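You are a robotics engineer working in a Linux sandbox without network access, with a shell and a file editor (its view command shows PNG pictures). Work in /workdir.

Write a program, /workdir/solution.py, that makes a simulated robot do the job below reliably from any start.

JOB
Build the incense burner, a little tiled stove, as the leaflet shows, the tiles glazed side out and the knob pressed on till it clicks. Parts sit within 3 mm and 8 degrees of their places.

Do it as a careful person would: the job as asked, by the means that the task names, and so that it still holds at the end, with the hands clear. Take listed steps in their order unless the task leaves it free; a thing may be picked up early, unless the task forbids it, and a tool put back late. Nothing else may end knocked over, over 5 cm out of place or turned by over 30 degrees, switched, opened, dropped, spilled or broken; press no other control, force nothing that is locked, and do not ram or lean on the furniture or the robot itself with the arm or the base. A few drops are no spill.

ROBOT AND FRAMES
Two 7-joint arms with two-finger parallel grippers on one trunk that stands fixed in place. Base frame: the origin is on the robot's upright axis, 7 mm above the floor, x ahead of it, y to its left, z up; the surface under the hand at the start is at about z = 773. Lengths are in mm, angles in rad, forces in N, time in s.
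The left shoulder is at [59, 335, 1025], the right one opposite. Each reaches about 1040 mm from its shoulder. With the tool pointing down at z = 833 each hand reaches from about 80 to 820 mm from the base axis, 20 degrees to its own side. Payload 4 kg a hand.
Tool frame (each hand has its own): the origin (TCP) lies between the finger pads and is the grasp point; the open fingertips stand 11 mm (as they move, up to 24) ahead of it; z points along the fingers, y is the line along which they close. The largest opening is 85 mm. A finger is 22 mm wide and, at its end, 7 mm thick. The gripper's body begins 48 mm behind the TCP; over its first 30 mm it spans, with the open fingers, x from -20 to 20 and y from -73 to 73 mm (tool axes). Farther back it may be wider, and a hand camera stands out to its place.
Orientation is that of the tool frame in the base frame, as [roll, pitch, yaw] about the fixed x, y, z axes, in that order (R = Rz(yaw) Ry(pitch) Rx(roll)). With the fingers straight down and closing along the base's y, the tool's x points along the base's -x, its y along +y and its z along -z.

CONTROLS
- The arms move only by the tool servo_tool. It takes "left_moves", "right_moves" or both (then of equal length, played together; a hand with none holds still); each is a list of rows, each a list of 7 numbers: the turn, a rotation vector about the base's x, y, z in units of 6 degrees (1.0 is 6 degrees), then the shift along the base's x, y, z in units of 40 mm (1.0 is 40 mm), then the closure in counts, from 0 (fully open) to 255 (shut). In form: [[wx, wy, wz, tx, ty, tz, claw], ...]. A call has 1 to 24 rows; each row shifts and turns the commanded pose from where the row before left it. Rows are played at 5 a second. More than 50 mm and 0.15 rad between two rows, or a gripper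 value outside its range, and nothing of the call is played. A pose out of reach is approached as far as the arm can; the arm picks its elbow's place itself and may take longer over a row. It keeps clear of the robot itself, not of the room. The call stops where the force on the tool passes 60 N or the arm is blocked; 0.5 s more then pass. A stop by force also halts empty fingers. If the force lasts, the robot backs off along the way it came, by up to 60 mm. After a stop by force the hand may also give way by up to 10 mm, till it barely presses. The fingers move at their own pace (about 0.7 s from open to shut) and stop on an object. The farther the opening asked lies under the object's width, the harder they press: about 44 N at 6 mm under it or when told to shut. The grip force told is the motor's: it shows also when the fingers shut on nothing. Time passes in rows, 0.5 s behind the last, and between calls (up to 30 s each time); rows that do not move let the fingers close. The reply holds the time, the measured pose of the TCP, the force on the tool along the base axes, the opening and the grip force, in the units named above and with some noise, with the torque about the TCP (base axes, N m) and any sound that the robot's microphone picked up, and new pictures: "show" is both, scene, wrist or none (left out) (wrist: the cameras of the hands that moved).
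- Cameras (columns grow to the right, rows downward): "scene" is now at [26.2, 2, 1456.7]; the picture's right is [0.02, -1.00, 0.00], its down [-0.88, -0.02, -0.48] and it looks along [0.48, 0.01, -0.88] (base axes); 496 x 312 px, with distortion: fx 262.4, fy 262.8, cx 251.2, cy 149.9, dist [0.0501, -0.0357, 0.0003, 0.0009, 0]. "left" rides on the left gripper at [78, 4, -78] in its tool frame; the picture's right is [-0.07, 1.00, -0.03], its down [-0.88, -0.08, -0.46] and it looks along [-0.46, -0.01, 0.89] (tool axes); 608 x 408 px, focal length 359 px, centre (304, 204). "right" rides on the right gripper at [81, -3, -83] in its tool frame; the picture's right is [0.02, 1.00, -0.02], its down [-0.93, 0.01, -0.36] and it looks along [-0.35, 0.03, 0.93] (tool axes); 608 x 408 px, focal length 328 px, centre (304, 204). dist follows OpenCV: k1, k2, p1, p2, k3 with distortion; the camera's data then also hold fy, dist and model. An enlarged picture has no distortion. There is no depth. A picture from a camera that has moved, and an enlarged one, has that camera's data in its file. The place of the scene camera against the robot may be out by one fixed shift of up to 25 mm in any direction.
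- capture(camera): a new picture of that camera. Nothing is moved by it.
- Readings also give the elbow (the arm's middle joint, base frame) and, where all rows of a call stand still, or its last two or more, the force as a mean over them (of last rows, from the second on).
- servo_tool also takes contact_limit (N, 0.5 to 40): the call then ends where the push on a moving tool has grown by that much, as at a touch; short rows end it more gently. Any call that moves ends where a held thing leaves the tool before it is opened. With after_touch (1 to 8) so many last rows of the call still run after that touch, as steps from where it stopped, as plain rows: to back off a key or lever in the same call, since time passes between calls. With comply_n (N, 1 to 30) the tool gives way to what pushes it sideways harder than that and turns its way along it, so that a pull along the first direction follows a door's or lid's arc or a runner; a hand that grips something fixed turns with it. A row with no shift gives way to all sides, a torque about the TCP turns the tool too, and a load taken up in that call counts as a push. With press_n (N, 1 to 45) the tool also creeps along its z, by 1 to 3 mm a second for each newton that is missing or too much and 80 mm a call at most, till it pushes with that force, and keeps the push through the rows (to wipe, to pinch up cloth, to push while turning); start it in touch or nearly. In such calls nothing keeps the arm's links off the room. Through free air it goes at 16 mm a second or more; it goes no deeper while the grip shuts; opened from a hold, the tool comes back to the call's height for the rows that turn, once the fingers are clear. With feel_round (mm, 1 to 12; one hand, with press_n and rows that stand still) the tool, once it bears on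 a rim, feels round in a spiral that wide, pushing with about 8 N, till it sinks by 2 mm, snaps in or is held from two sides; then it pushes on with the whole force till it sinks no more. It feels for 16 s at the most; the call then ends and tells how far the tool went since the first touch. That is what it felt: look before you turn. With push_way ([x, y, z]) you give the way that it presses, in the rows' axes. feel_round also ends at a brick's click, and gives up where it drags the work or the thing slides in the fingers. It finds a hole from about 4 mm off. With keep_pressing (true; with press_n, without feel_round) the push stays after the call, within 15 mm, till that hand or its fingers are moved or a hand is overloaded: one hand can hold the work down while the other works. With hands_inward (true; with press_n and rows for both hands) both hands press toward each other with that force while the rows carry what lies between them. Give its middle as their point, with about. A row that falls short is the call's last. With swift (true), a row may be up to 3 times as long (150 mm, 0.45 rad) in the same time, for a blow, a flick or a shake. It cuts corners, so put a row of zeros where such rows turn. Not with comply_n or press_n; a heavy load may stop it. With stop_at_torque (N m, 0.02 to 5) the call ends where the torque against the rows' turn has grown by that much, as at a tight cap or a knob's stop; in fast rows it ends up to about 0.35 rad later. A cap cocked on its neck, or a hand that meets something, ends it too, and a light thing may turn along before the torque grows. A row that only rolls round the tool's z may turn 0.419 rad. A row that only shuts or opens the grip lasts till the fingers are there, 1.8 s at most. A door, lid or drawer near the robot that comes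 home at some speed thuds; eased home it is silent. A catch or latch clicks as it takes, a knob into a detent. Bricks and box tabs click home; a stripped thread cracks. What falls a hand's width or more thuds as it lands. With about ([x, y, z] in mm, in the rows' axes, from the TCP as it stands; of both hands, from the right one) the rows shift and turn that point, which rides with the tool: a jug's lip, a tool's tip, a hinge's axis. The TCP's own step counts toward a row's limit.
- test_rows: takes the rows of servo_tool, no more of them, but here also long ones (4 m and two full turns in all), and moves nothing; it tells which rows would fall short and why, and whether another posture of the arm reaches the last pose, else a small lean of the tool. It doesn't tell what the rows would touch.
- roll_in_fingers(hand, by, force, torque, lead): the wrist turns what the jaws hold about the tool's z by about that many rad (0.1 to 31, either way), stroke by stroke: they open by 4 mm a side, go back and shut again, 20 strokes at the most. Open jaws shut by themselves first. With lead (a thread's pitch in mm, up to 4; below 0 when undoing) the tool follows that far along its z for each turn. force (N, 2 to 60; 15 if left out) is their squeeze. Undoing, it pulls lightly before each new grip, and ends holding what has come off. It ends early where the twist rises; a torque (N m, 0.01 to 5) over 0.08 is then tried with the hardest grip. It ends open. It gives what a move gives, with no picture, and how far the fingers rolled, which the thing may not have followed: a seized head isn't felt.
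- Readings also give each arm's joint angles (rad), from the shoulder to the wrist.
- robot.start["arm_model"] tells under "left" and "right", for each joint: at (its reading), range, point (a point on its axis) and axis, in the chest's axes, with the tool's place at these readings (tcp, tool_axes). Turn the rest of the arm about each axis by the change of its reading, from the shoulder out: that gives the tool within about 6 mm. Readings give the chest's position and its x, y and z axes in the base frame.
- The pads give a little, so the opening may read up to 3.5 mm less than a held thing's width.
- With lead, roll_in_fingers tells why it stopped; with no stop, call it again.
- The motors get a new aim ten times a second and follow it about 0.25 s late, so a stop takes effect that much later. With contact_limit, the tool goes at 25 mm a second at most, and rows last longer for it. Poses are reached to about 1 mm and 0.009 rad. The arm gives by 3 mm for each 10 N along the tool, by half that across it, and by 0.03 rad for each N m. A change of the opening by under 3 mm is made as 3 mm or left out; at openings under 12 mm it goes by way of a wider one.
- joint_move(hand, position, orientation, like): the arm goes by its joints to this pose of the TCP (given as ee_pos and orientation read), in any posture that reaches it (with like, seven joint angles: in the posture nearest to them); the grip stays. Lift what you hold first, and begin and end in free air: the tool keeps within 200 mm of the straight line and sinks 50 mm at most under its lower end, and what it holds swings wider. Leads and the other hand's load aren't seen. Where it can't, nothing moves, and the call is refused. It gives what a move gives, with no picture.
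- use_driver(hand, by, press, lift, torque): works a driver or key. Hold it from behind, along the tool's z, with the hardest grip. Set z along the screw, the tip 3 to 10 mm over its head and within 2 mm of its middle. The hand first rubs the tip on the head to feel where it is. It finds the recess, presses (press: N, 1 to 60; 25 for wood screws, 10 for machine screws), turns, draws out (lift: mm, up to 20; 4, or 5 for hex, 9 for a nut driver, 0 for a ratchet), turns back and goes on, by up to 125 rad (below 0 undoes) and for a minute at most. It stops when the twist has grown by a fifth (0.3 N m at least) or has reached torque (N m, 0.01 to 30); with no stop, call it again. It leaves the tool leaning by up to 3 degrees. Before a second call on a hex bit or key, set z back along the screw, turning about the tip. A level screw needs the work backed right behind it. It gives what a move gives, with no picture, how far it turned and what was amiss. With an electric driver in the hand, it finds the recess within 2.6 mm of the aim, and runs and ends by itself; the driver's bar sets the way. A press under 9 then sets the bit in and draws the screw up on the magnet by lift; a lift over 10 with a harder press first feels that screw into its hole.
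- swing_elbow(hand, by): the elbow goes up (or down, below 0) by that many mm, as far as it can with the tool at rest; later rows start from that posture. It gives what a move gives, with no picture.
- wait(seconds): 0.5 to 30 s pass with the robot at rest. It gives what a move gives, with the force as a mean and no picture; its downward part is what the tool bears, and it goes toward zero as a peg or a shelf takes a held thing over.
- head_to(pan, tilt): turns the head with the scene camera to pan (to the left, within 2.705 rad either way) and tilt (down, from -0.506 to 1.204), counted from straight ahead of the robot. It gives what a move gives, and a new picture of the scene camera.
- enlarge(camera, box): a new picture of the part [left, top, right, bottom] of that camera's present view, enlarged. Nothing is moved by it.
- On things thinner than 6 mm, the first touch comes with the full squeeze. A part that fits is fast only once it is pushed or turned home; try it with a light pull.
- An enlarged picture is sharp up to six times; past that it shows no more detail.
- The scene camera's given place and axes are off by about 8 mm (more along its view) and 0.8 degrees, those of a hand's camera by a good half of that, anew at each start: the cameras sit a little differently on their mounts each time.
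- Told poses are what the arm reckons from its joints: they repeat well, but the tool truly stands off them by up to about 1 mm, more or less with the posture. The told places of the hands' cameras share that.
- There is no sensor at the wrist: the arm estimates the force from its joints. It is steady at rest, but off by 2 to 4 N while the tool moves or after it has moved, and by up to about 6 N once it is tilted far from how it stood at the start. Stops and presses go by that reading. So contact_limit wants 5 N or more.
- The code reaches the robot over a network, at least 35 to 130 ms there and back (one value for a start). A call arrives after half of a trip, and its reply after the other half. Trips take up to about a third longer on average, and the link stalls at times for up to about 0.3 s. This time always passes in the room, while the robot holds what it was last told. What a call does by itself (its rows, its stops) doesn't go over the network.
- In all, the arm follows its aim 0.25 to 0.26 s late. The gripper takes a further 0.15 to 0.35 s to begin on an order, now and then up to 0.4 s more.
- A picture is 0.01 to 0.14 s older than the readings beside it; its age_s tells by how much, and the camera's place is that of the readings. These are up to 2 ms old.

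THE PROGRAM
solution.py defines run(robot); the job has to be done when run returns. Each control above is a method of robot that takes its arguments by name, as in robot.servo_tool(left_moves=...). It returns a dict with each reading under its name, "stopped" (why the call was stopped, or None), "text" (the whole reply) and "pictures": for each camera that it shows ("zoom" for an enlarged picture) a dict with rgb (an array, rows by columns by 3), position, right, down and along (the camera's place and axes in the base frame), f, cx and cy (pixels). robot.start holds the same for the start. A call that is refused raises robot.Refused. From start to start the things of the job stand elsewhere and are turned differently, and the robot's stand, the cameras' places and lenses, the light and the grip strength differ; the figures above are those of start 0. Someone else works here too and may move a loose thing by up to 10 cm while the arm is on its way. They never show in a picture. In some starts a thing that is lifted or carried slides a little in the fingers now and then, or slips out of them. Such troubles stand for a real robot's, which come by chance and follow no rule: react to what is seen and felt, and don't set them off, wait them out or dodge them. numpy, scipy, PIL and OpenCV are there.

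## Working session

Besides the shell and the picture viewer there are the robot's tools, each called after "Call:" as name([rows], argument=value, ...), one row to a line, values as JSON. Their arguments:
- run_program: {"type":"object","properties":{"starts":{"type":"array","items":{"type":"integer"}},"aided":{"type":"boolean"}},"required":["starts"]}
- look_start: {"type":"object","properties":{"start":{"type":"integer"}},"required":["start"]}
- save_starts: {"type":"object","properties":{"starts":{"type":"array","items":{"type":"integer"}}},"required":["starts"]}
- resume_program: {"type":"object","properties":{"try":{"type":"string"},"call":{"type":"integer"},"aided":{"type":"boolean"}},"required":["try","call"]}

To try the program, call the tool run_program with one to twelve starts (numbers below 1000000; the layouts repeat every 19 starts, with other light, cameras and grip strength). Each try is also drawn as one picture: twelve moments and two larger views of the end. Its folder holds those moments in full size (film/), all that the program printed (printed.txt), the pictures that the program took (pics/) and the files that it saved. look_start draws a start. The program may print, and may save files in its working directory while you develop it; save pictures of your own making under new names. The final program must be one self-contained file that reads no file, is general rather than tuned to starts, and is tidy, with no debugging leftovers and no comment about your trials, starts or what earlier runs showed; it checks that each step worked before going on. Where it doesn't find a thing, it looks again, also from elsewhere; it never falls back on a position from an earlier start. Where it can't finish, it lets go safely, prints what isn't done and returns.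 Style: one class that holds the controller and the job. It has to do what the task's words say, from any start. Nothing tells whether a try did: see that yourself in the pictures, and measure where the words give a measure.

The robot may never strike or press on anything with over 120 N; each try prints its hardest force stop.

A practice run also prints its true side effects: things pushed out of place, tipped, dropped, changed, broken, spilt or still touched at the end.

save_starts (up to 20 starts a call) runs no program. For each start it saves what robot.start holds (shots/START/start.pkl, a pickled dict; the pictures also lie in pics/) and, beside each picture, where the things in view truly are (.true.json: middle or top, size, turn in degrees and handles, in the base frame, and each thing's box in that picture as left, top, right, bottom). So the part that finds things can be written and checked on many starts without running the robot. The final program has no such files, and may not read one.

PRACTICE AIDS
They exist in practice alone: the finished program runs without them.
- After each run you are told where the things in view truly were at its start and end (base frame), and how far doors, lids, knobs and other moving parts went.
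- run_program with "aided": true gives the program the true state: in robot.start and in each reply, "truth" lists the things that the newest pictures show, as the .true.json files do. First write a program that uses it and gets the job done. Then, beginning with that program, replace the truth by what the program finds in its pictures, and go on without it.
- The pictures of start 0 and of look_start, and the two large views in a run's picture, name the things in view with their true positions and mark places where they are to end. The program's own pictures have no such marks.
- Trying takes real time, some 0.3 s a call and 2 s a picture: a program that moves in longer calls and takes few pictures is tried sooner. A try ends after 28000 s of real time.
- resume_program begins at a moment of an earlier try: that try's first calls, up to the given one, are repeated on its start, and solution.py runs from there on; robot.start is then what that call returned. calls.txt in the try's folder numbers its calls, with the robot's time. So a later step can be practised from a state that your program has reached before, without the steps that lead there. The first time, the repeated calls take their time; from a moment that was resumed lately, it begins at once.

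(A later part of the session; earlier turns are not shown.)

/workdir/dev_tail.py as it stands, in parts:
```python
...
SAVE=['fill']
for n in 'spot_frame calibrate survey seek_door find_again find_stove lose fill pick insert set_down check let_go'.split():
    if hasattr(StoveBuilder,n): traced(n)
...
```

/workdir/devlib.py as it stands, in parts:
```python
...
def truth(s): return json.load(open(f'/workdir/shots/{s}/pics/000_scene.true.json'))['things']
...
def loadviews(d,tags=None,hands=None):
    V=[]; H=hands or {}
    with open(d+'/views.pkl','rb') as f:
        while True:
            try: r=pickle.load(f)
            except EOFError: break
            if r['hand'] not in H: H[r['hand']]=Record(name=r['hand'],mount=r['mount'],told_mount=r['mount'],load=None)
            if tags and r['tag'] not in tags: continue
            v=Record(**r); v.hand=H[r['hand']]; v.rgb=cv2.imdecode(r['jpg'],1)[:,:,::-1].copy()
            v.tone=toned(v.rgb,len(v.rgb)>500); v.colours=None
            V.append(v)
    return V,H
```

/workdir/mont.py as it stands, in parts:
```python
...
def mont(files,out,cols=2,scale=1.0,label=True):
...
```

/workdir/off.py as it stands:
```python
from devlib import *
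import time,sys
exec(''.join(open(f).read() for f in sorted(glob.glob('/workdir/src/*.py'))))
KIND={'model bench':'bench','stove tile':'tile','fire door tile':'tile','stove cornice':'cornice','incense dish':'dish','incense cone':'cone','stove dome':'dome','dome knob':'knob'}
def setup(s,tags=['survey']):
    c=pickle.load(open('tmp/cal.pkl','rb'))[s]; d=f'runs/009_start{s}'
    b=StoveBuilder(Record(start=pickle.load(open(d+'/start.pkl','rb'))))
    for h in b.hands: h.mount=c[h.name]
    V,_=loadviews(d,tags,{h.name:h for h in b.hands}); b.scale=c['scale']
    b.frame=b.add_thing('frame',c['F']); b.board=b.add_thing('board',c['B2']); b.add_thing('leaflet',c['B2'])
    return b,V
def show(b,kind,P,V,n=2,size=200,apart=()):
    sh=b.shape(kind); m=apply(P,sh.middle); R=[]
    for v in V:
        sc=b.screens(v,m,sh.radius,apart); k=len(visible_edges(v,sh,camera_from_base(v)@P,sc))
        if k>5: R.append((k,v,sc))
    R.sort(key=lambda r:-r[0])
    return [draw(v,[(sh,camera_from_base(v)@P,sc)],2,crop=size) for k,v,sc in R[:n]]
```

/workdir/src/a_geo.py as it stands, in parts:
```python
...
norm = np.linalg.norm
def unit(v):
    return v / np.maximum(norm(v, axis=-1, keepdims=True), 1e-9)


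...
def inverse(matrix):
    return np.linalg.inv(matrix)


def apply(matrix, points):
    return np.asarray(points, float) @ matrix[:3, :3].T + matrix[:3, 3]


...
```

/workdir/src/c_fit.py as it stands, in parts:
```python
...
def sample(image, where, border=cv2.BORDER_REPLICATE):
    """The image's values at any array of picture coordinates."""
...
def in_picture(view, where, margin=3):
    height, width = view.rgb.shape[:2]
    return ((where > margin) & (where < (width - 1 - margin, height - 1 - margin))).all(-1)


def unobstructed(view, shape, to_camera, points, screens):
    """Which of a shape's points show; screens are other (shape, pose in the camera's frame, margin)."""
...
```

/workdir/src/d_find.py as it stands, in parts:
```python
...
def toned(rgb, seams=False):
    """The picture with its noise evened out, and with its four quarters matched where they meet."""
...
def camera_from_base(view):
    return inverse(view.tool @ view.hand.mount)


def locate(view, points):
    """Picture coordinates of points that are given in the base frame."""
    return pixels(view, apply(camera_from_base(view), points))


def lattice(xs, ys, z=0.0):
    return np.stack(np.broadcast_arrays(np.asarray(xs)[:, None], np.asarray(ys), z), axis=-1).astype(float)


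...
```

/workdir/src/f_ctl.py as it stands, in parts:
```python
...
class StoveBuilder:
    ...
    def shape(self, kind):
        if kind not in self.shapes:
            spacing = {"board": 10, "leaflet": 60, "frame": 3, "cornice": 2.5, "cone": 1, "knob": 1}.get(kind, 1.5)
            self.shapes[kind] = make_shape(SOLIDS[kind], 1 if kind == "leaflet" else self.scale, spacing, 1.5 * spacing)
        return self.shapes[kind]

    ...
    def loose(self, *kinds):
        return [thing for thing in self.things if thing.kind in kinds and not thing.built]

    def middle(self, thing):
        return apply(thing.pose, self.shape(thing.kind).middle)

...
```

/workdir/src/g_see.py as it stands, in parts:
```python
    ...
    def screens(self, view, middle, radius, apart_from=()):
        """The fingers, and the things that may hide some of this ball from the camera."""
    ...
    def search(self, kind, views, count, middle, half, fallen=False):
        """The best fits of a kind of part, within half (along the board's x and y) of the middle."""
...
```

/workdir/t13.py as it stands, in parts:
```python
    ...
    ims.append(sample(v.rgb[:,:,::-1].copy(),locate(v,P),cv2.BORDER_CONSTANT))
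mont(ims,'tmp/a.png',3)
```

Call:
run_program(starts=[0,1,2,3,4,5,6,7,8])

```text
start 0: the program ran to its end; ended at 181 s after 172 calls; force stops 0; side effects: none; picture: runs/011_start0/film.png
truly, at the start (base frame, mm): model stove frame middle [490.0, 16.0, 831.0], turned 161.0 degrees; model bench middle [519.0, 258.0, 798.0], turned -3.0 degrees; model bench middle [590.0, -389.0, 798.0], turned 32.0 degrees; fire door tile middle [395.0, -204.0, 802.0], turned 87.0 degrees; stove tile middle [399.0, 254.0, 802.0], turned 82.0 degrees; stove tile middle [403.0, 315.0, 802.0], turned 71.0 degrees; stove tile middle [399.0, -137.0, 802.0], turned 87.0 degrees; stove tile middle [417.0, 175.0, 802.0], turned 87.0 degrees; stove tile middle [391.0, -270.0, 802.0], turned 87.0 degrees; stove tile middle [485.0, 171.0, 802.0], turned 87.0 degrees; stove tile middle [462.0, 245.0, 802.0], turned 89.0 degrees; stove tile middle [493.0, 304.0, 802.0], turned 87.0 degrees; stove tile middle [448.0, -136.0, 802.0], turned 78.0 degrees; stove tile middle [464.0, -208.0, 802.0], turned 87.0 degrees; stove tile middle [460.0, -274.0, 802.0], turned 87.0 degrees; stove cornice middle [603.0, 349.0, 794.0], turned 130.0 degrees
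truly, at the end (base frame, mm): model stove frame middle [490.0, 16.0, 831.0], turned 161.0 degrees; model bench middle [519.0, 258.0, 798.0], turned -3.0 degrees; model bench middle [590.0, -389.0, 798.0], turned 32.0 degrees; fire door tile middle [395.0, -204.0, 802.0], turned 87.0 degrees; stove tile middle [399.0, 254.0, 802.0], turned 82.0 degrees; stove tile middle [403.0, 315.0, 802.0], turned 71.0 degrees; stove tile middle [399.0, -137.0, 802.0], turned 87.0 degrees; stove tile middle [417.0, 175.0, 802.0], turned 87.0 degrees; stove tile middle [391.0, -270.0, 802.0], turned 87.0 degrees; stove tile middle [485.0, 171.0, 802.0], turned 87.0 degrees; stove tile middle [462.0, 245.0, 802.0], turned 89.0 degrees; stove tile middle [493.0, 304.0, 802.0], turned 87.0 degrees; stove tile middle [448.0, -136.0, 802.0], turned 78.0 degrees; stove tile middle [464.0, -208.0, 802.0], turned 87.0 degrees; stove tile middle [460.0, -274.0, 802.0], turned 87.0 degrees; stove cornice middle [603.0, 349.0, 794.0], turned 130.0 degrees
22 0 []

start 1: the program ran to its end; ended at 92 s after 96 calls; force stops 0; side effects: none; picture: runs/011_start1/film.png
truly, at the start (base frame, mm): model stove frame middle [532.0, 72.0, 843.0], turned -29.0 degrees; model bench middle [398.0, 447.0, 810.0], turned -61.0 degrees; model bench middle [495.0, -332.0, 810.0], turned 97.0 degrees; fire door tile middle [471.0, -168.0, 814.0], turned -85.0 degrees; stove tile middle [433.0, 281.0, 814.0], turned 95.0 degrees; stove tile middle [427.0, 348.0, 814.0], turned 95.0 degrees; stove tile middle [465.0, -101.0, 814.0], turned 95.0 degrees; stove tile middle [439.0, 214.0, 814.0], turned -85.0 degrees; stove tile middle [476.0, -235.0, 814.0], turned 95.0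 degrees; stove tile middle [508.0, 220.0, 814.0], turned 95.0 degrees; stove tile middle [502.0, 287.0, 814.0], turned 95.0 degrees; stove tile middle [496.0, 354.0, 814.0], turned 95.0 degrees; stove tile middle [550.0, -88.0, 814.0], turned 93.0 degrees; stove tile middle [539.0, -162.0, 814.0], turned -84.0 degrees; stove tile middle [545.0, -229.0, 814.0], turned 95.0 degrees; stove cornice middle [596.0, 412.0, 806.0], turned 159.0 degrees
truly, at the end (base frame, mm): model stove frame middle [532.0, 72.0, 843.0], turned -29.0 degrees; model bench middle [398.0, 447.0, 810.0], turned -61.0 degrees; model bench middle [495.0, -332.0, 810.0], turned 97.0 degrees; fire door tile middle [471.0, -168.0, 814.0], turned -85.0 degrees; stove tile middle [433.0, 281.0, 814.0], turned 95.0 degrees; stove tile middle [427.0, 348.0, 814.0], turned 95.0 degrees; stove tile middle [465.0, -101.0, 814.0], turned 95.0 degrees; stove tile middle [439.0, 214.0, 814.0], turned -85.0 degrees; stove tile middle [476.0, -235.0, 814.0], turned 95.0 degrees; stove tile middle [508.0, 220.0, 814.0], turned 95.0 degrees; stove tile middle [502.0, 287.0, 814.0], turned 95.0 degrees; stove tile middle [496.0, 354.0, 814.0], turned 95.0 degrees; stove tile middle [550.0, -88.0, 814.0], turned 93.0 degrees; stove tile middle [539.0, -162.0, 814.0], turned -84.0 degrees; stove tile middle [545.0, -229.0, 814.0], turned 95.0 degrees; stove cornice middle [596.0, 412.0, 806.0], turned 159.0 degrees
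22 1 []

start 2: the program ran to its end; ended at 92 s after 96 calls; force stops 0; side effects: none; picture: runs/011_start2/film.png
truly, at the start (base frame, mm): model stove frame middle [473.0, 27.0, 829.0], turned -102.0 degrees; model bench middle [335.0, 424.0, 796.0], turned -141.0 degrees; model bench middle [495.0, -289.0, 796.0], turned -111.0 degrees; fire door tile middle [383.0, 172.0, 800.0], turned 95.0 degrees; stove tile middle [309.0, 233.0, 800.0], turned 95.0 degrees; stove tile middle [303.0, 300.0, 800.0], turned 95.0 degrees; stove tile middle [341.0, -149.0, 800.0], turned 95.0 degrees; stove tile middle [347.0, -216.0, 800.0], turned 95.0 degrees; stove tile middle [371.0, -272.0, 800.0], turned 96.0 degrees; stove tile middle [314.0, 166.0, 800.0], turned 95.0 degrees; stove tile middle [355.0, 247.0, 800.0], turned -76.0 degrees; stove tile middle [372.0, 306.0, 800.0], turned 95.0 degrees; stove tile middle [381.0, -139.0, 800.0], turned 114.0 degrees; stove tile middle [416.0, -210.0, 800.0], turned 95.0 degrees; stove tile middle [422.0, -277.0, 800.0], turned 95.0 degrees; stove cornice middle [521.0, 285.0, 791.0], turned 25.0 degrees
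truly, at the end (base frame, mm): model stove frame middle [473.0, 27.0, 829.0], turned -102.0 degrees; model bench middle [335.0, 424.0, 796.0], turned -141.0 degrees; model bench middle [495.0, -289.0, 796.0], turned -111.0 degrees; fire door tile middle [383.0, 172.0, 800.0], turned 95.0 degrees; stove tile middle [309.0, 233.0, 800.0], turned 95.0 degrees; stove tile middle [303.0, 300.0, 800.0], turned 95.0 degrees; stove tile middle [341.0, -149.0, 800.0], turned 95.0 degrees; stove tile middle [347.0, -216.0, 800.0], turned 95.0 degrees; stove tile middle [371.0, -272.0, 800.0], turned 96.0 degrees; stove tile middle [314.0, 166.0, 800.0], turned 95.0 degrees; stove tile middle [355.0, 247.0, 800.0], turned -76.0 degrees; stove tile middle [372.0, 306.0, 800.0], turned 95.0 degrees; stove tile middle [381.0, -139.0, 800.0], turned 114.0 degrees; stove tile middle [416.0, -210.0, 800.0], turned 95.0 degrees; stove tile middle [422.0, -277.0, 800.0], turned 95.0 degrees; stove cornice middle [521.0, 285.0, 791.0], turned 25.0 degrees
22 1 []

start 3: the program ran to its end; ended at 211 s after 175 calls; force stops 0; side effects: none; picture: runs/011_start3/film.png
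truly, at the start (base frame, mm): model stove frame middle [400.0, 83.0, 839.0], turned 175.0 degrees; model bench middle [251.0, 436.0, 807.0], turned -144.0 degrees; model bench middle [310.0, -301.0, 807.0], turned -85.0 degrees; fire door tile middle [302.0, -149.0, 811.0], turned -86.0 degrees; stove tile middle [269.0, 295.0, 811.0], turned 94.0 degrees; stove tile middle [264.0, 361.0, 811.0], turned 94.0 degrees; stove tile middle [297.0, -82.0, 811.0], turned 94.0 degrees; stove tile middle [274.0, 229.0, 811.0], turned -86.0 degrees; stove tile middle [307.0, -215.0, 811.0], turned 94.0 degrees; stove tile middle [342.0, 234.0, 811.0], turned 94.0 degrees; stove tile middle [337.0, 300.0, 811.0], turned 94.0 degrees; stove tile middle [333.0, 366.0, 811.0], turned 94.0 degrees; stove tile middle [365.0, -77.0, 811.0], turned 94.0 degrees; stove tile middle [370.0, -144.0, 811.0], turned 94.0 degrees; stove tile middle [397.0, -199.0, 811.0], turned 89.0 degrees; stove cornice middle [438.0, 427.0, 802.0], turned -76.0 degrees
truly, at the end (base frame, mm): model stove frame middle [400.0, 83.0, 839.0], turned 175.0 degrees; model bench middle [251.0, 436.0, 807.0], turned -144.0 degrees; model bench middle [310.0, -301.0, 807.0], turned -85.0 degrees; fire door tile middle [302.0, -149.0, 811.0], turned -86.0 degrees; stove tile middle [269.0, 295.0, 811.0], turned 94.0 degrees; stove tile middle [264.0, 361.0, 811.0], turned 94.0 degrees; stove tile middle [297.0, -82.0, 811.0], turned 94.0 degrees; stove tile middle [274.0, 229.0, 811.0], turned -86.0 degrees; stove tile middle [307.0, -215.0, 811.0], turned 94.0 degrees; stove tile middle [342.0, 234.0, 811.0], turned 94.0 degrees; stove tile middle [337.0, 300.0, 811.0], turned 94.0 degrees; stove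 tile middle [333.0, 366.0, 811.0], turned 94.0 degrees; stove tile middle [365.0, -77.0, 811.0], turned 94.0 degrees; stove tile middle [370.0, -144.0, 811.0], turned 94.0 degrees; stove tile middle [397.0, -199.0, 811.0], turned 89.0 degrees; stove cornice middle [438.0, 427.0, 802.0], turned -76.0 degrees
22 0 []

start 4: the program ran to its end; ended at 43 s after 27 calls; force stops 0; side effects: none; picture: runs/011_start4/film.png
truly, at the start (base frame, mm): model stove frame middle [507.0, 146.0, 840.0], turned -87.0 degrees; model bench middle [340.0, 574.0, 809.0], turned -64.0 degrees; model bench middle [480.0, -196.0, 809.0], turned 1.0 degrees; fire door tile middle [433.0, 311.0, 812.0], turned 94.0 degrees; stove tile middle [387.0, 364.0, 812.0], turned 110.0 degrees; stove tile middle [387.0, 298.0, 812.0], turned 103.0 degrees; stove tile middle [358.0, 436.0, 812.0], turned -86.0 degrees; stove tile middle [372.0, -79.0, 812.0], turned 78.0 degrees; stove tile middle [395.0, -112.0, 812.0], turned 95.0 degrees; stove tile middle [387.0, 3.0, 812.0], turned -86.0 degrees; stove tile middle [429.0, 376.0, 812.0], turned 94.0 degrees; stove tile middle [425.0, 440.0, 812.0], turned 95.0 degrees; stove tile middle [454.0, 7.0, 812.0], turned 94.0 degrees; stove tile middle [458.0, -58.0, 812.0], turned 94.0 degrees; stove tile middle [462.0, -122.0, 812.0], turned 94.0 degrees; stove cornice middle [527.0, 437.0, 804.0], turned 160.0 degrees
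truly, at the end (base frame, mm): model stove frame middle [507.0, 146.0, 840.0], turned -87.0 degrees; model bench middle [340.0, 574.0, 809.0], turned -64.0 degrees; fire door tile middle [433.0, 311.0, 812.0], turned 94.0 degrees; stove tile middle [387.0, 364.0, 812.0], turned 110.0 degrees; stove tile middle [387.0, 298.0, 812.0], turned 103.0 degrees; stove tile middle [358.0, 436.0, 812.0], turned -86.0 degrees; stove tile middle [372.0, -79.0, 812.0], turned 78.0 degrees; stove tile middle [395.0, -112.0, 812.0], turned 95.0 degrees; stove tile middle [387.0, 3.0, 812.0], turned -86.0 degrees; stove tile middle [429.0, 376.0, 812.0], turned 94.0 degrees; stove tile middle [425.0, 440.0, 812.0], turned 95.0 degrees; stove tile middle [454.0, 7.0, 812.0], turned 94.0 degrees; stove tile middle [458.0, -58.0, 812.0], turned 94.0 degrees; stove tile middle [462.0, -122.0, 812.0], turned 94.0 degrees; stove cornice middle [527.0, 437.0, 804.0], turned 160.0 degrees; incense dish middle [538.0, -131.0, 801.0], turned 1.0 degrees
failed

start 5: the program ran to its end; ended at 149 s after 140 calls; force stops 0; side effects: none; picture: runs/011_start5/film.png
truly, at the start (base frame, mm): model stove frame middle [563.0, 46.0, 831.0], turned -80.0 degrees; model bench middle [433.0, 368.0, 796.0], turned 78.0 degrees; model bench middle [568.0, -345.0, 800.0], turned 85.0 degrees; fire door tile middle [451.0, -170.0, 804.0], turned 87.0 degrees; stove tile middle [469.0, 236.0, 804.0], turned 86.0 degrees; stove tile middle [429.0, 305.0, 804.0], turned 100.0 degrees; stove tile middle [419.0, -109.0, 804.0], turned 85.0 degrees; stove tile middle [413.0, -173.0, 804.0], turned 85.0 degrees; stove tile middle [408.0, -236.0, 804.0], turned 85.0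 degrees; stove tile middle [490.0, 180.0, 804.0], turned 86.0 degrees; stove tile middle [515.0, 248.0, 804.0], turned 85.0 degrees; stove tile middle [501.0, 300.0, 804.0], turned 85.0 degrees; stove tile middle [461.0, -100.0, 804.0], turned 69.0 degrees; stove tile middle [444.0, 190.0, 804.0], turned 85.0 degrees; stove tile middle [452.0, -250.0, 804.0], turned 96.0 degrees; stove cornice middle [588.0, 405.0, 796.0], turned 133.0 degrees
truly, at the end (base frame, mm): model stove frame middle [563.0, 46.0, 831.0], turned -80.0 degrees; model bench middle [433.0, 368.0, 796.0], turned 78.0 degrees; fire door tile middle [451.0, -170.0, 804.0], turned 87.0 degrees; stove tile middle [469.0, 236.0, 804.0], turned 86.0 degrees; stove tile middle [429.0, 305.0, 804.0], turned 100.0 degrees; stove tile middle [419.0, -109.0, 804.0], turned 85.0 degrees; stove tile middle [413.0, -173.0, 804.0], turned 85.0 degrees; stove tile middle [408.0, -236.0, 804.0], turned 85.0 degrees; stove tile middle [490.0, 180.0, 804.0], turned 86.0 degrees; stove tile middle [515.0, 248.0, 804.0], turned 85.0 degrees; stove tile middle [501.0, 300.0, 804.0], turned 85.0 degrees; stove tile middle [461.0, -100.0, 804.0], turned 69.0 degrees; stove tile middle [444.0, 190.0, 804.0], turned 85.0 degrees; stove tile middle [452.0, -250.0, 804.0], turned 96.0 degrees; stove cornice middle [588.0, 405.0, 796.0], turned 133.0 degrees; incense dish middle [397.0, 42.0, 792.0], turned -79.0 degrees
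22 1 []

start 6: the program ran to its end; ended at 91 s after 96 calls; force stops 0; side effects: none; picture: runs/011_start6/film.png
truly, at the start (base frame, mm): model stove frame middle [416.0, 38.0, 830.0], turned -102.0 degrees; model bench middle [272.0, 76.0, 797.0], turned -140.0 degrees; model bench middle [283.0, -319.0, 797.0], turned 159.0 degrees; fire door tile middle [342.0, -129.0, 801.0], turned 85.0 degrees; stove tile middle [306.0, 263.0, 801.0], turned 85.0 degrees; stove tile middle [328.0, 314.0, 801.0], turned 86.0 degrees; stove tile middle [273.0, -123.0, 801.0], turned 85.0 degrees; stove tile middle [370.0, 189.0, 801.0], turned 85.0 degrees; stove tile middle [353.0, 251.0, 801.0], turned 81.0 degrees; stove tile middle [382.0, 325.0, 801.0], turned 85.0 degrees; stove tile middle [300.0, 195.0, 801.0], turned 85.0 degrees; stove tile middle [317.0, -185.0, 801.0], turned 85.0 degrees; stove tile middle [331.0, -264.0, 801.0], turned 85.0 degrees; stove cornice middle [482.0, 317.0, 793.0], turned -126.0 degrees; incense dish middle [439.0, -125.0, 789.0], turned -132.0 degrees; incense cone middle [383.0, -236.0, 792.0], turned 131.0 degrees
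truly, at the end (base frame, mm): model stove frame middle [416.0, 38.0, 830.0], turned -102.0 degrees; model bench middle [272.0, 76.0, 797.0], turned -140.0 degrees; model bench middle [283.0, -319.0, 797.0], turned 159.0 degrees; fire door tile middle [342.0, -129.0, 801.0], turned 85.0 degrees; stove tile middle [306.0, 263.0, 801.0], turned 85.0 degrees; stove tile middle [328.0, 314.0, 801.0], turned 86.0 degrees; stove tile middle [273.0, -123.0, 801.0], turned 85.0 degrees; stove tile middle [282.0, -243.0, 801.0], turned 74.0 degrees; stove tile middle [370.0, 189.0, 801.0], turned 85.0 degrees; stove tile middle [353.0, 251.0, 801.0], turned 81.0 degrees; stove tile middle [382.0, 325.0, 801.0], turned 85.0 degrees; stove tile middle [300.0, 195.0, 801.0], turned 85.0 degrees; stove tile middle [331.0, -264.0, 801.0], turned 85.0 degrees; stove cornice middle [482.0, 317.0, 793.0], turned -126.0 degrees; incense dish middle [439.0, -125.0, 789.0], turned -132.0 degrees; stove dome middle [422.0, -291.0, 810.0], turned 172.0 degrees
22 1 []

start 7: the program ran to its end; ended at 97 s after 96 calls; force stops 0; side effects: none; picture: runs/011_start7/film.png
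truly, at the start (base frame, mm): model stove frame middle [532.0, 140.0, 833.0], turned -101.0 degrees; model bench middle [412.0, 257.0, 801.0], turned -61.0 degrees; model bench middle [394.0, -258.0, 801.0], turned 172.0 degrees; fire door tile middle [472.0, -121.0, 805.0], turned 92.0 degrees; stove tile middle [391.0, 372.0, 805.0], turned 92.0 degrees; stove tile middle [411.0, 430.0, 805.0], turned 102.0 degrees; stove tile middle [402.0, 5.0, 805.0], turned 92.0 degrees; stove tile middle [387.0, -59.0, 805.0], turned 88.0 degrees; stove tile middle [406.0, -123.0, 805.0], turned 92.0 degrees; stove tile middle [477.0, 294.0, 805.0], turned 80.0 degrees; stove tile middle [431.0, 377.0, 805.0], turned 102.0 degrees; stove tile middle [455.0, 438.0, 805.0], turned 92.0 degrees; stove tile middle [468.0, 7.0, 805.0], turned 91.0 degrees; stove tile middle [448.0, -62.0, 805.0], turned 94.0 degrees; stove tile middle [393.0, 308.0, 805.0], turned -90.0 degrees; stove cornice middle [593.0, 429.0, 797.0], turned 175.0 degrees
truly, at the end (base frame, mm): model stove frame middle [532.0, 140.0, 833.0], turned -101.0 degrees; model bench middle [412.0, 257.0, 801.0], turned -61.0 degrees; model bench middle [394.0, -258.0, 801.0], turned 172.0 degrees; fire door tile middle [472.0, -121.0, 805.0], turned 92.0 degrees; stove tile middle [391.0, 372.0, 805.0], turned 92.0 degrees; stove tile middle [411.0, 430.0, 805.0], turned 102.0 degrees; stove tile middle [402.0, 5.0, 805.0], turned 92.0 degrees; stove tile middle [387.0, -59.0, 805.0], turned 88.0 degrees; stove tile middle [406.0, -123.0, 805.0], turned 92.0 degrees; stove tile middle [477.0, 294.0, 805.0], turned 80.0 degrees; stove tile middle [431.0, 377.0, 805.0], turned 102.0 degrees; stove tile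 middle [455.0, 438.0, 805.0], turned 92.0 degrees; stove tile middle [468.0, 7.0, 805.0], turned 91.0 degrees; stove tile middle [448.0, -62.0, 805.0], turned 94.0 degrees; stove tile middle [393.0, 308.0, 805.0], turned -90.0 degrees; stove cornice middle [593.0, 429.0, 797.0], turned 175.0 degrees
22 1 []

start 8: the program ran to its end; ended at 215 s after 177 calls; force stops 0; side effects: none; picture: runs/011_start8/film.png
truly, at the start (base frame, mm): model stove frame middle [351.0, 112.0, 842.0], turned 4.0 degrees; model bench middle [358.0, 461.0, 811.0], turned 68.0 degrees; model bench middle [465.0, -322.0, 802.0], turned -1.0 degrees; fire door tile middle [343.0, 416.0, 814.0], turned -84.0 degrees; stove tile middle [266.0, 286.0, 814.0], turned 94.0 degrees; stove tile middle [287.0, -15.0, 814.0], turned 94.0 degrees; stove tile middle [292.0, -79.0, 814.0], turned 94.0 degrees; stove tile middle [296.0, -143.0, 814.0], turned 94.0 degrees; stove tile middle [355.0, 286.0, 814.0], turned 106.0 degrees; stove tile middle [307.0, 356.0, 814.0], turned 101.0 degrees; stove tile middle [353.0, -10.0, 814.0], turned 94.0 degrees; stove tile middle [357.0, -74.0, 814.0], turned 93.0 degrees; stove tile middle [362.0, -138.0, 814.0], turned 94.0 degrees; stove cornice middle [431.0, 344.0, 806.0], turned -171.0 degrees; incense dish middle [256.0, -185.0, 801.0], turned -2.0 degrees; incense cone middle [463.0, -84.0, 806.0], turned -98.0 degrees
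truly, at the end (base frame, mm): model stove frame middle [351.0, 112.0, 842.0], turned 4.0 degrees; model bench middle [358.0, 461.0, 811.0], turned 68.0 degrees; fire door tile middle [343.0, 416.0, 814.0], turned -84.0 degrees; stove tile middle [287.0, -15.0, 814.0], turned 94.0 degrees; stove tile middle [292.0, -79.0, 814.0], turned 94.0 degrees; stove tile middle [296.0, -143.0, 814.0], turned 94.0 degrees; stove tile middle [355.0, 286.0, 814.0], turned 106.0 degrees; stove tile middle [307.0, 356.0, 814.0], turned 101.0 degrees; stove tile middle [353.0, -10.0, 814.0], turned 94.0 degrees; stove tile middle [357.0, -74.0, 814.0], turned 93.0 degrees; stove tile middle [362.0, -138.0, 814.0], turned 94.0 degrees; stove cornice middle [431.0, 344.0, 806.0], turned -171.0 degrees; incense dish middle [256.0, -185.0, 801.0], turned -2.0 degrees; incense cone middle [463.0, -84.0, 806.0], turned -98.0 degrees; stove dome middle [510.0, -181.0, 822.0], turned 154.0 degrees; dome knob middle [327.0, -130.0, 802.0], turned 147.0 degrees
22 0 []
```

```bash
cd /workdir; tail -22 runs/011_start4/log.txt | cut -c1-330 | head -8; for s in 0 1 2 3 5 6 7 8; do tail -1 runs/011_start$s/log.txt | sed 's/array//g;s/tile//g;s/[(), '"'"']\+/ /g'; done
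cat >> off.py <<'E'
def records(f):
    R=[]
    with open(f,'rb') as o:
        while True:
            try: R.append(pickle.load(o))
            except EOFError: return R
def builder(d,state=None,cls=None):
    b=(cls or StoveBuilder)(Record(start=pickle.load(open(d+'/start.pkl','rb'))))
    vars(b).update(pickle.loads(state or records(d+'/states.pkl')[-1][1])); return b
def asview(b,r):
    v=Record(**r); v.hand=[h for h in b.hands if h.name==r['hand']][0]; v.rgb=cv2.imdecode(r['jpg'],1)[:,:,::-1].copy()
    v.tone=toned(v.rgb,len(v.rgb)>500); v.colours=None; return v
def at_view(d,n):
    r=[r for r in records(d+'/views.pkl') if r['n']==n][0]; b=builder(d,r['state']); return b,asview(b,r)
E
cat > t14.py <<'E'
from off import *
rows=[]
for s in (0,1,2,3,5,6,7,8):
    d=f'runs/011_start{s}'; b=builder(d); V=[asview(b,r) for r in records(d+'/views.pkl') if r['tag'] in('survey','seek_door')]
    c=np.array([t for t in truth(s) if t['name']=='fire door tile'][0]['centre'])
    T=sorted(b.loose('tile','door'),key=lambda t:norm(b.middle(t)-c)); ims=[]
    for t,n in ((T[0],5),(T[1],2),(T[2],2)):
        P=apply(t.pose,b.scale*lattice(np.arange(44,-3,-.3),np.arange(-25,25,.3),-4.2)[...,(1,2,0)])
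        W=[(unit(inverse(camera_from_base(v)@t.pose)[:3,3])[1],v) for v in V if in_picture(v,locate(v,P[::20,::20])).all()]
        W.sort(key=lambda w:w[0])
        for k in range(n):
            im=sample(W[k][1].rgb[:,:,::-1].copy(),locate(W[k][1],P)).copy() if k<len(W) else np.zeros(P.shape,'u1')
            if k<len(W): cv2.putText(im,'s%d %.2f'%(s,W[k][0]),(2,12),0,.4,(255,0,255))
            ims.append(im)
    rows+=ims
mont(rows,'tmp/a.png',9)
E
python t14.py
```

```text
  . l #27 13 [ 422.05   63.36 1034.33] err [ 9.75  8.24 -5.33] F [1.3, 0.7, -0.6] gap 85.1 0.0 q [ 3.1 -0.7  1.6  1.7  1.1  1.6  0.1] t 43.1  
 !! calibrate the left hand did not arrive: the arm fell short
Traceback (most recent call last):
  File "solution.py", line 1213, in run
    b.calibrate(); say('scale',b.scale); b.survey(); b.seek_door()
    ~~~~~~~~~~~^^
  File "solution.py", line 1197, in g
    try: r=f(self,*a,**k)
[ [ 0. 195.] [ 0. 390.] [ 0. 260.] [ 0. 520.] [ 1.51 325. ] [ 0. 466.] [ 0. 520.] [ 0. 475.] [ 0. 520.] [ 0. 325.] [ 0.11 325. ] [283.08 520. ] ]
[ [ 0. 65.] [0. 0.] [0. 0.] [0. 0.] [ 0. 149.] [ 0. 130.] [ 0. 65.] [ 0. 130.] [ 0. 130.] [ 0. 65.] [ 0. 130.] door [ 86.8 130. ] ]
[ [0. 0.] [ 0.2 130. ] [ 0.02 161. ] [ 0. 130.] [ 0. 114.] [ 0. 130.] [ 0. 154.] [ 0. 130.] [ 0. 130.] [ 0. 130.] [ 0. 130.] door [112.11 114. ] ]
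[ [ 0. 325.] [ 0. 325.] [ 0. 518.] [ 0. 455.] [ 0. 492.] [ 0. 325.] [10.78 65. ] [ 0. 65.] [ 0. 390.] [ 0. 310.] [ 0. 325.] [ 0. 325.] ]
[ [ 0. 484.] [ 0. 390.] [ 0. 325.] [ 0.2 520. ] [ 0. 260.] [ 0. 195.] [ 0. 260.] [ 0. 195.] [ 0. 259.] [ 0. 195.] door [133.18 195. ] [ 0. 469.] ]
[ [ 0. 130.] [ 0. 91.] [ 0. 130.] [ 0. 146.] [ 0. 130.] [ 0. 130.] [ 0. 130.] door [122.79 130. ] [ 0. 130.] [ 0. 130.] [ 0. 91.] [ 0. 130.] ]
[ [0. 0.] [ 0. 111.] [ 0. 65.] [ 0. 130.] [ 0. 130.] [ 0. 130.] [ 0. 130.] [ 0. 89.] [ 0. 130.] [ 0. 131.] [ 0. 116.] door [114.35 130. ] ]
[ [ 0. 65.] [ 0. 195.] [ 0. 390.] [ 0. 390.] [ 0. 195.] [ 0. 325.] [ 0. 195.] [ 73.97 260. ] [ 0. 488.] [ 0. 520.] [ 0. 520.] [ 0.22 260. ] ]
```

View /workdir/tmp/a.png

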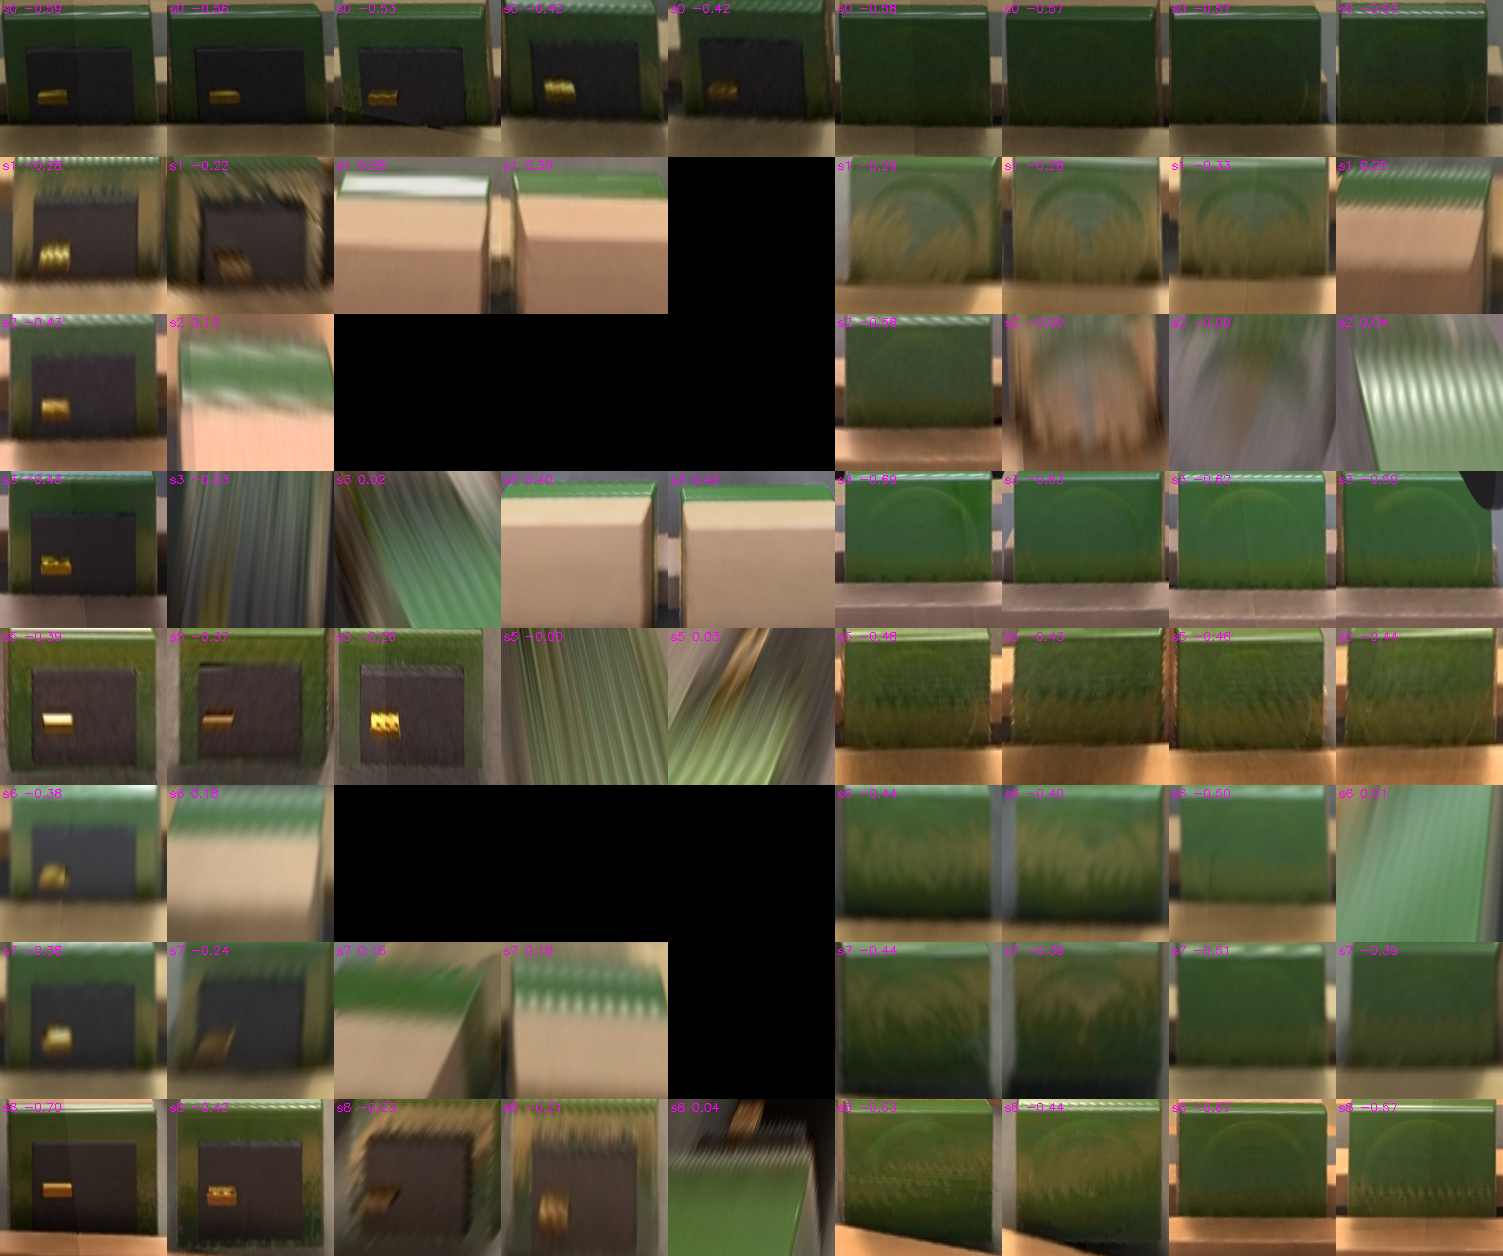

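```bash
cd /workdir && grep '^ *\. l' runs/011_start4/log.txt | cut -c1-150; for s in 0 1 2 3 5 6 7 8; do python - <<E
import re,numpy as np
for h in 'lr':
    Q=np.array([[float(x) for x in re.search(r' q \[(.*?)\]',l).group(1).split()] for l in open('runs/011_start$s/log.txt') if re.match(r' *\. '+h,l)])
    print($s,h,Q.min(0),Q.max(0),end=' | ')
print()
E
done
python - <<'E'
from off import *
for s in range(9):
    st=pickle.load(open(f'runs/011_start{s}/start.pkl','rb')); print(s,st['left_joint angles'],st['right_joint angles'])
print(st['arm_model']['left'])
for s in (0,1,2,3,5,6,7,8):
    d=f'runs/011_start{s}'; b=builder(d); V=[asview(b,r) for r in records(d+'/views.pkl') if r['tag'] in('survey','seek_door')]
    c=np.array([t for t in truth(s) if t['name']=='fire door tile'][0]['centre'])
    T=sorted(b.loose('tile','door'),key=lambda t:norm(b.middle(t)-c)); R=[[],[]]
    for i,t in enumerate(T):
        P=apply(t.pose,b.scale*lattice(np.arange(23,31,1),np.arange(-12,12,1),-4.2)[...,(1,2,0)]).reshape(-1,3)
        for v in V:
            if in_picture(v,locate(v,P)).all() and unit(inverse(camera_from_base(v)@t.pose)[:3,3])[1]<-.2 and unobstructed(v,b.shape('tile'),camera_from_base(v)@t.pose,apply(inverse(t.pose),P),b.screens(v,b.middle(t),30,[t])).all():
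                r,g,bl=np.median(2*np.log(sample(v.tone,locate(v,P))/v.hand.grey),0); R[i>0].append((r-g,g-bl,g,2*g-r-bl))
    print(s,np.min(R[0],0),np.max(R[0],0),'|',np.min(R[1],0),np.max(R[1],0))
E
```

```text
   . l #1 11 [ 394.2  526.6 1054.7] err [-0.1  0.1 -0.1] F [1.2, 1.4, -1.6] gap 85.1 0.1 q [ 1.6 -0.5  1.6  1.6  0.5  1.5  1.8] t 2.8  
  . l #21 11 [454.1  125.65 988.45] err [ 0.3  -0.45 -0.15] F [-0.4, 1.8, -0.3] gap 85.1 0.0 q [ 2.9 -0.5  1.9  1.8  0.8  1.2  1.6] t 34.9  
  . l #24 10 [545.21 183.16 957.38] err [-0.11 -0.86 -0.68] F [-1.0, 1.1, 1.0] gap 85.1 0.1 q [ 2.7 -1.   2.   1.2  0.5  1.6  1.8] t 38.8  
  . l #27 13 [ 422.05   63.36 1034.33] err [ 9.75  8.24 -5.33] F [1.3, 0.7, -0.6] gap 85.1 0.0 q [ 3.1 -0.7  1.6  1.7  1.1  1.6  0.1] t 43.1  
0 l [-0.7 -0.1 -0.7  1.  -0.5  0.8 -0.5] [0.9 0.9 0.1 2.1 0.6 1.8 2.4] | 0 r [-1.3 -0.1 -1.1  0.7 -0.5  0.8 -0.6] [0.9 0.9 0.1 2.1 0.6 1.8 2.3] | 
1 l [-0.7 -0.  -0.6  0.9 -0.5  0.8 -0.3] [0.8 0.9 0.  2.  0.6 1.8 2.4] | 1 r [-1.2 -0.1 -0.9  0.7 -0.5  0.7 -0.6] [ 1.   1.  -0.1  2.1  0.6  1.8  2.2] | 
2 l [-0.6 -0.1 -0.7  1.  -0.5  0.8 -0.5] [0.9 0.7 0.1 2.1 0.6 1.8 2.4] | 2 r [-1.2 -0.1 -0.9  1.  -0.5  0.7 -0.6] [1.  0.9 0.  2.1 0.6 1.7 2.2] | 
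3 l [-1.2 -0.5 -1.1  1.3 -0.6  0.7 -0.7] [0.7 0.8 0.1 2.4 0.7 1.7 2.6] | 3 r [-0.9 -0.3 -0.7  1.  -0.4  0.7 -0.6] [1.4 0.7 0.4 2.2 0.4 1.6 2.5] | 
5 l [-0.9  0.1 -0.7  0.7 -0.4  0.8 -0.4] [ 0.8  1.  -0.1  1.9  0.6  1.7  2.3] | 5 r [-1.2  0.2 -1.1  0.9 -0.2  0.7 -0.6] [1.  0.9 0.  1.9 0.6 1.6 2.2] | 
6 l [-0.7 -0.4 -0.8  1.4 -0.5  0.9 -0.7] [0.9 0.7 0.3 2.3 0.6 1.7 2.5] | 6 r [-1.1 -0.3 -0.8  0.7 -0.6  0.8 -0.7] [ 1.1  0.7 -0.   2.3  0.6  1.8  2.2] | 
7 l [-0.7  0.  -0.4  0.8 -0.5  0.9 -0. ] [0.8 0.9 0.3 2.  0.5 1.8 2.4] | 7 r [-1.2  0.1 -0.8  0.6 -0.3  0.8 -0.7] [ 1.1  1.  -0.1  2.   0.8  1.8  2.2] | 
8 l [-2.6 -0.7 -2.5  1.4 -0.8  0.9 -1.9] [-0.5  0.7 -0.7  2.4  0.9  1.7  2.8] | 8 r [-0.2 -0.4 -0.1  0.8 -0.9  0.9 -0.7] [1.6 0.9 1.6 2.1 0.3 1.7 2.7] | 
0 [-0.232, 0.197, -0.693, 1.541, 0.124, 1.452, 2.676] [-0.36, 0.442, -0.853, 1.482, 0.335, 1.37, 2.627]
1 [0.002, 0.323, -0.66, 1.347, 0.195, 1.538, 2.498] [-0.367, 0.44, -0.904, 1.384, 0.342, 1.48, 2.62]
2 [0.096, 0.316, -0.553, 1.244, 0.164, 1.625, 2.522] [-0.227, 0.218, -0.724, 1.508, 0.145, 1.471, 2.641]
3 [-0.412, 0.555, -1.093, 1.435, 0.492, 1.447, 2.464] [0.353, 0.136, -0.314, 1.4, 0.042, 1.611, 2.48]
4 [2.238, -0.468, 1.386, 1.518, 0.464, 1.7, 2.332] [0.274, 0.346, -0.38, 1.194, 0.127, 1.625, 2.513]
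5 [-0.236, 0.438, -0.747, 1.401, 0.295, 1.415, 2.632] [-0.021, 0.377, -0.714, 1.491, 0.246, 1.368, 2.431]
6 [-0.15, 0.204, -0.642, 1.408, 0.122, 1.569, 2.658] [-0.052, 0.318, -0.695, 1.433, 0.202, 1.464, 2.503]
7 [0.014, 0.119, -0.33, 1.445, 0.038, 1.585, 2.8] [-0.361, 0.346, -1.054, 1.478, 0.3, 1.491, 2.449]
8 [-0.567, 0.396, -1.363, 1.396, 0.389, 1.651, 2.395] [0.661, 0.22, -0.047, 1.33, 0.01, 1.59, 2.433]
{'at': [-0.56671, 0.39619, -1.36363, 1.39679, 0.38903, 1.65108, 2.39442], 'range': [[-3.05433, 3.05433], [-2.19911, 2.19911], [-3.05433, 3.05433], [0.03491, 2.53073], [-3.05433, 3.05433], [-2.04204, 2.04204], [-3.05433, 3.05433]], 'point': [[60.0, 330.0, -128.4], [57.1, 334.5, 0.0], [122.2, 383.5, 194.1], [186.5, 422.9, 390.6], [334.8, 277.6, 410.0], [412.2, 205.7, 418.6], [412.3, 205.5, 251.2]], 'axis': [[0.0, 0.0, -1.0], [-0.5368, 0.8437, 0.0], [0.3256, 0.2072, 0.9225], [0.6513, 0.6582, -0.3776], [0.7315, -0.677, 0.0815], [0.6792, 0.7339, 0.0004], [0.0012, -0.0006, -1.0]], 'slides': [False, False, False, False, False, False, False], 'tcp': [412.4, 205.4, 109.1], 'tool_axes': [[-1.0, -0.0004, -0.0012], [-0.0004, 1.0, -0.0006], [0.0012, -0.0006, -1.0]]}
0 [-0.039 -0.052 -1.306 -0.127] [ 0.079  0.054 -0.901  0.093] | [-0.319  0.24  -0.916  0.271] [ 0.094  0.853 -0.254  1.043]
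1 [ 0.071  0.007 -1.115 -0.092] [ 0.099  0.021 -1.    -0.05 ] | [-0.208  0.279 -0.864  0.33 ] [-0.049  0.458 -0.022  0.666]
2 [ 0.039 -0.056 -0.757 -0.096] [ 0.039 -0.056 -0.757 -0.096] | [-0.29   0.287 -0.698  0.362] [-0.076  0.602 -0.232  0.767]
3 [ 0.122  0.047 -1.227 -0.075] [ 0.122  0.047 -1.227 -0.075] | [-0.448  0.228 -0.518  0.411] [-0.178  0.673 -0.003  1.102]
5 [ 0.041 -0.091 -0.954 -0.154] [ 0.074 -0.08  -0.91  -0.132] | [-0.326  0.236 -0.733  0.299] [ 0.099  0.854 -0.256  1.102]
6 [ 0.048 -0.051 -0.736 -0.103] [ 0.051 -0.048 -0.672 -0.096] | [-0.293  0.276 -0.585  0.39 ] [0.017 0.617 0.156 0.794]
7 [ 0.027 -0.075 -1.045 -0.106] [ 0.031 -0.073 -0.911 -0.1  ] | [-0.278  0.319 -0.766  0.382] [ 0.052  0.715 -0.099  0.846]
8 [ 0.11  -0.026 -1.247 -0.147] [ 0.133  0.017 -0.948 -0.093] | [-0.412  0.229 -0.878  0.303] [ 0.09   0.782 -0.159  1.194]
```

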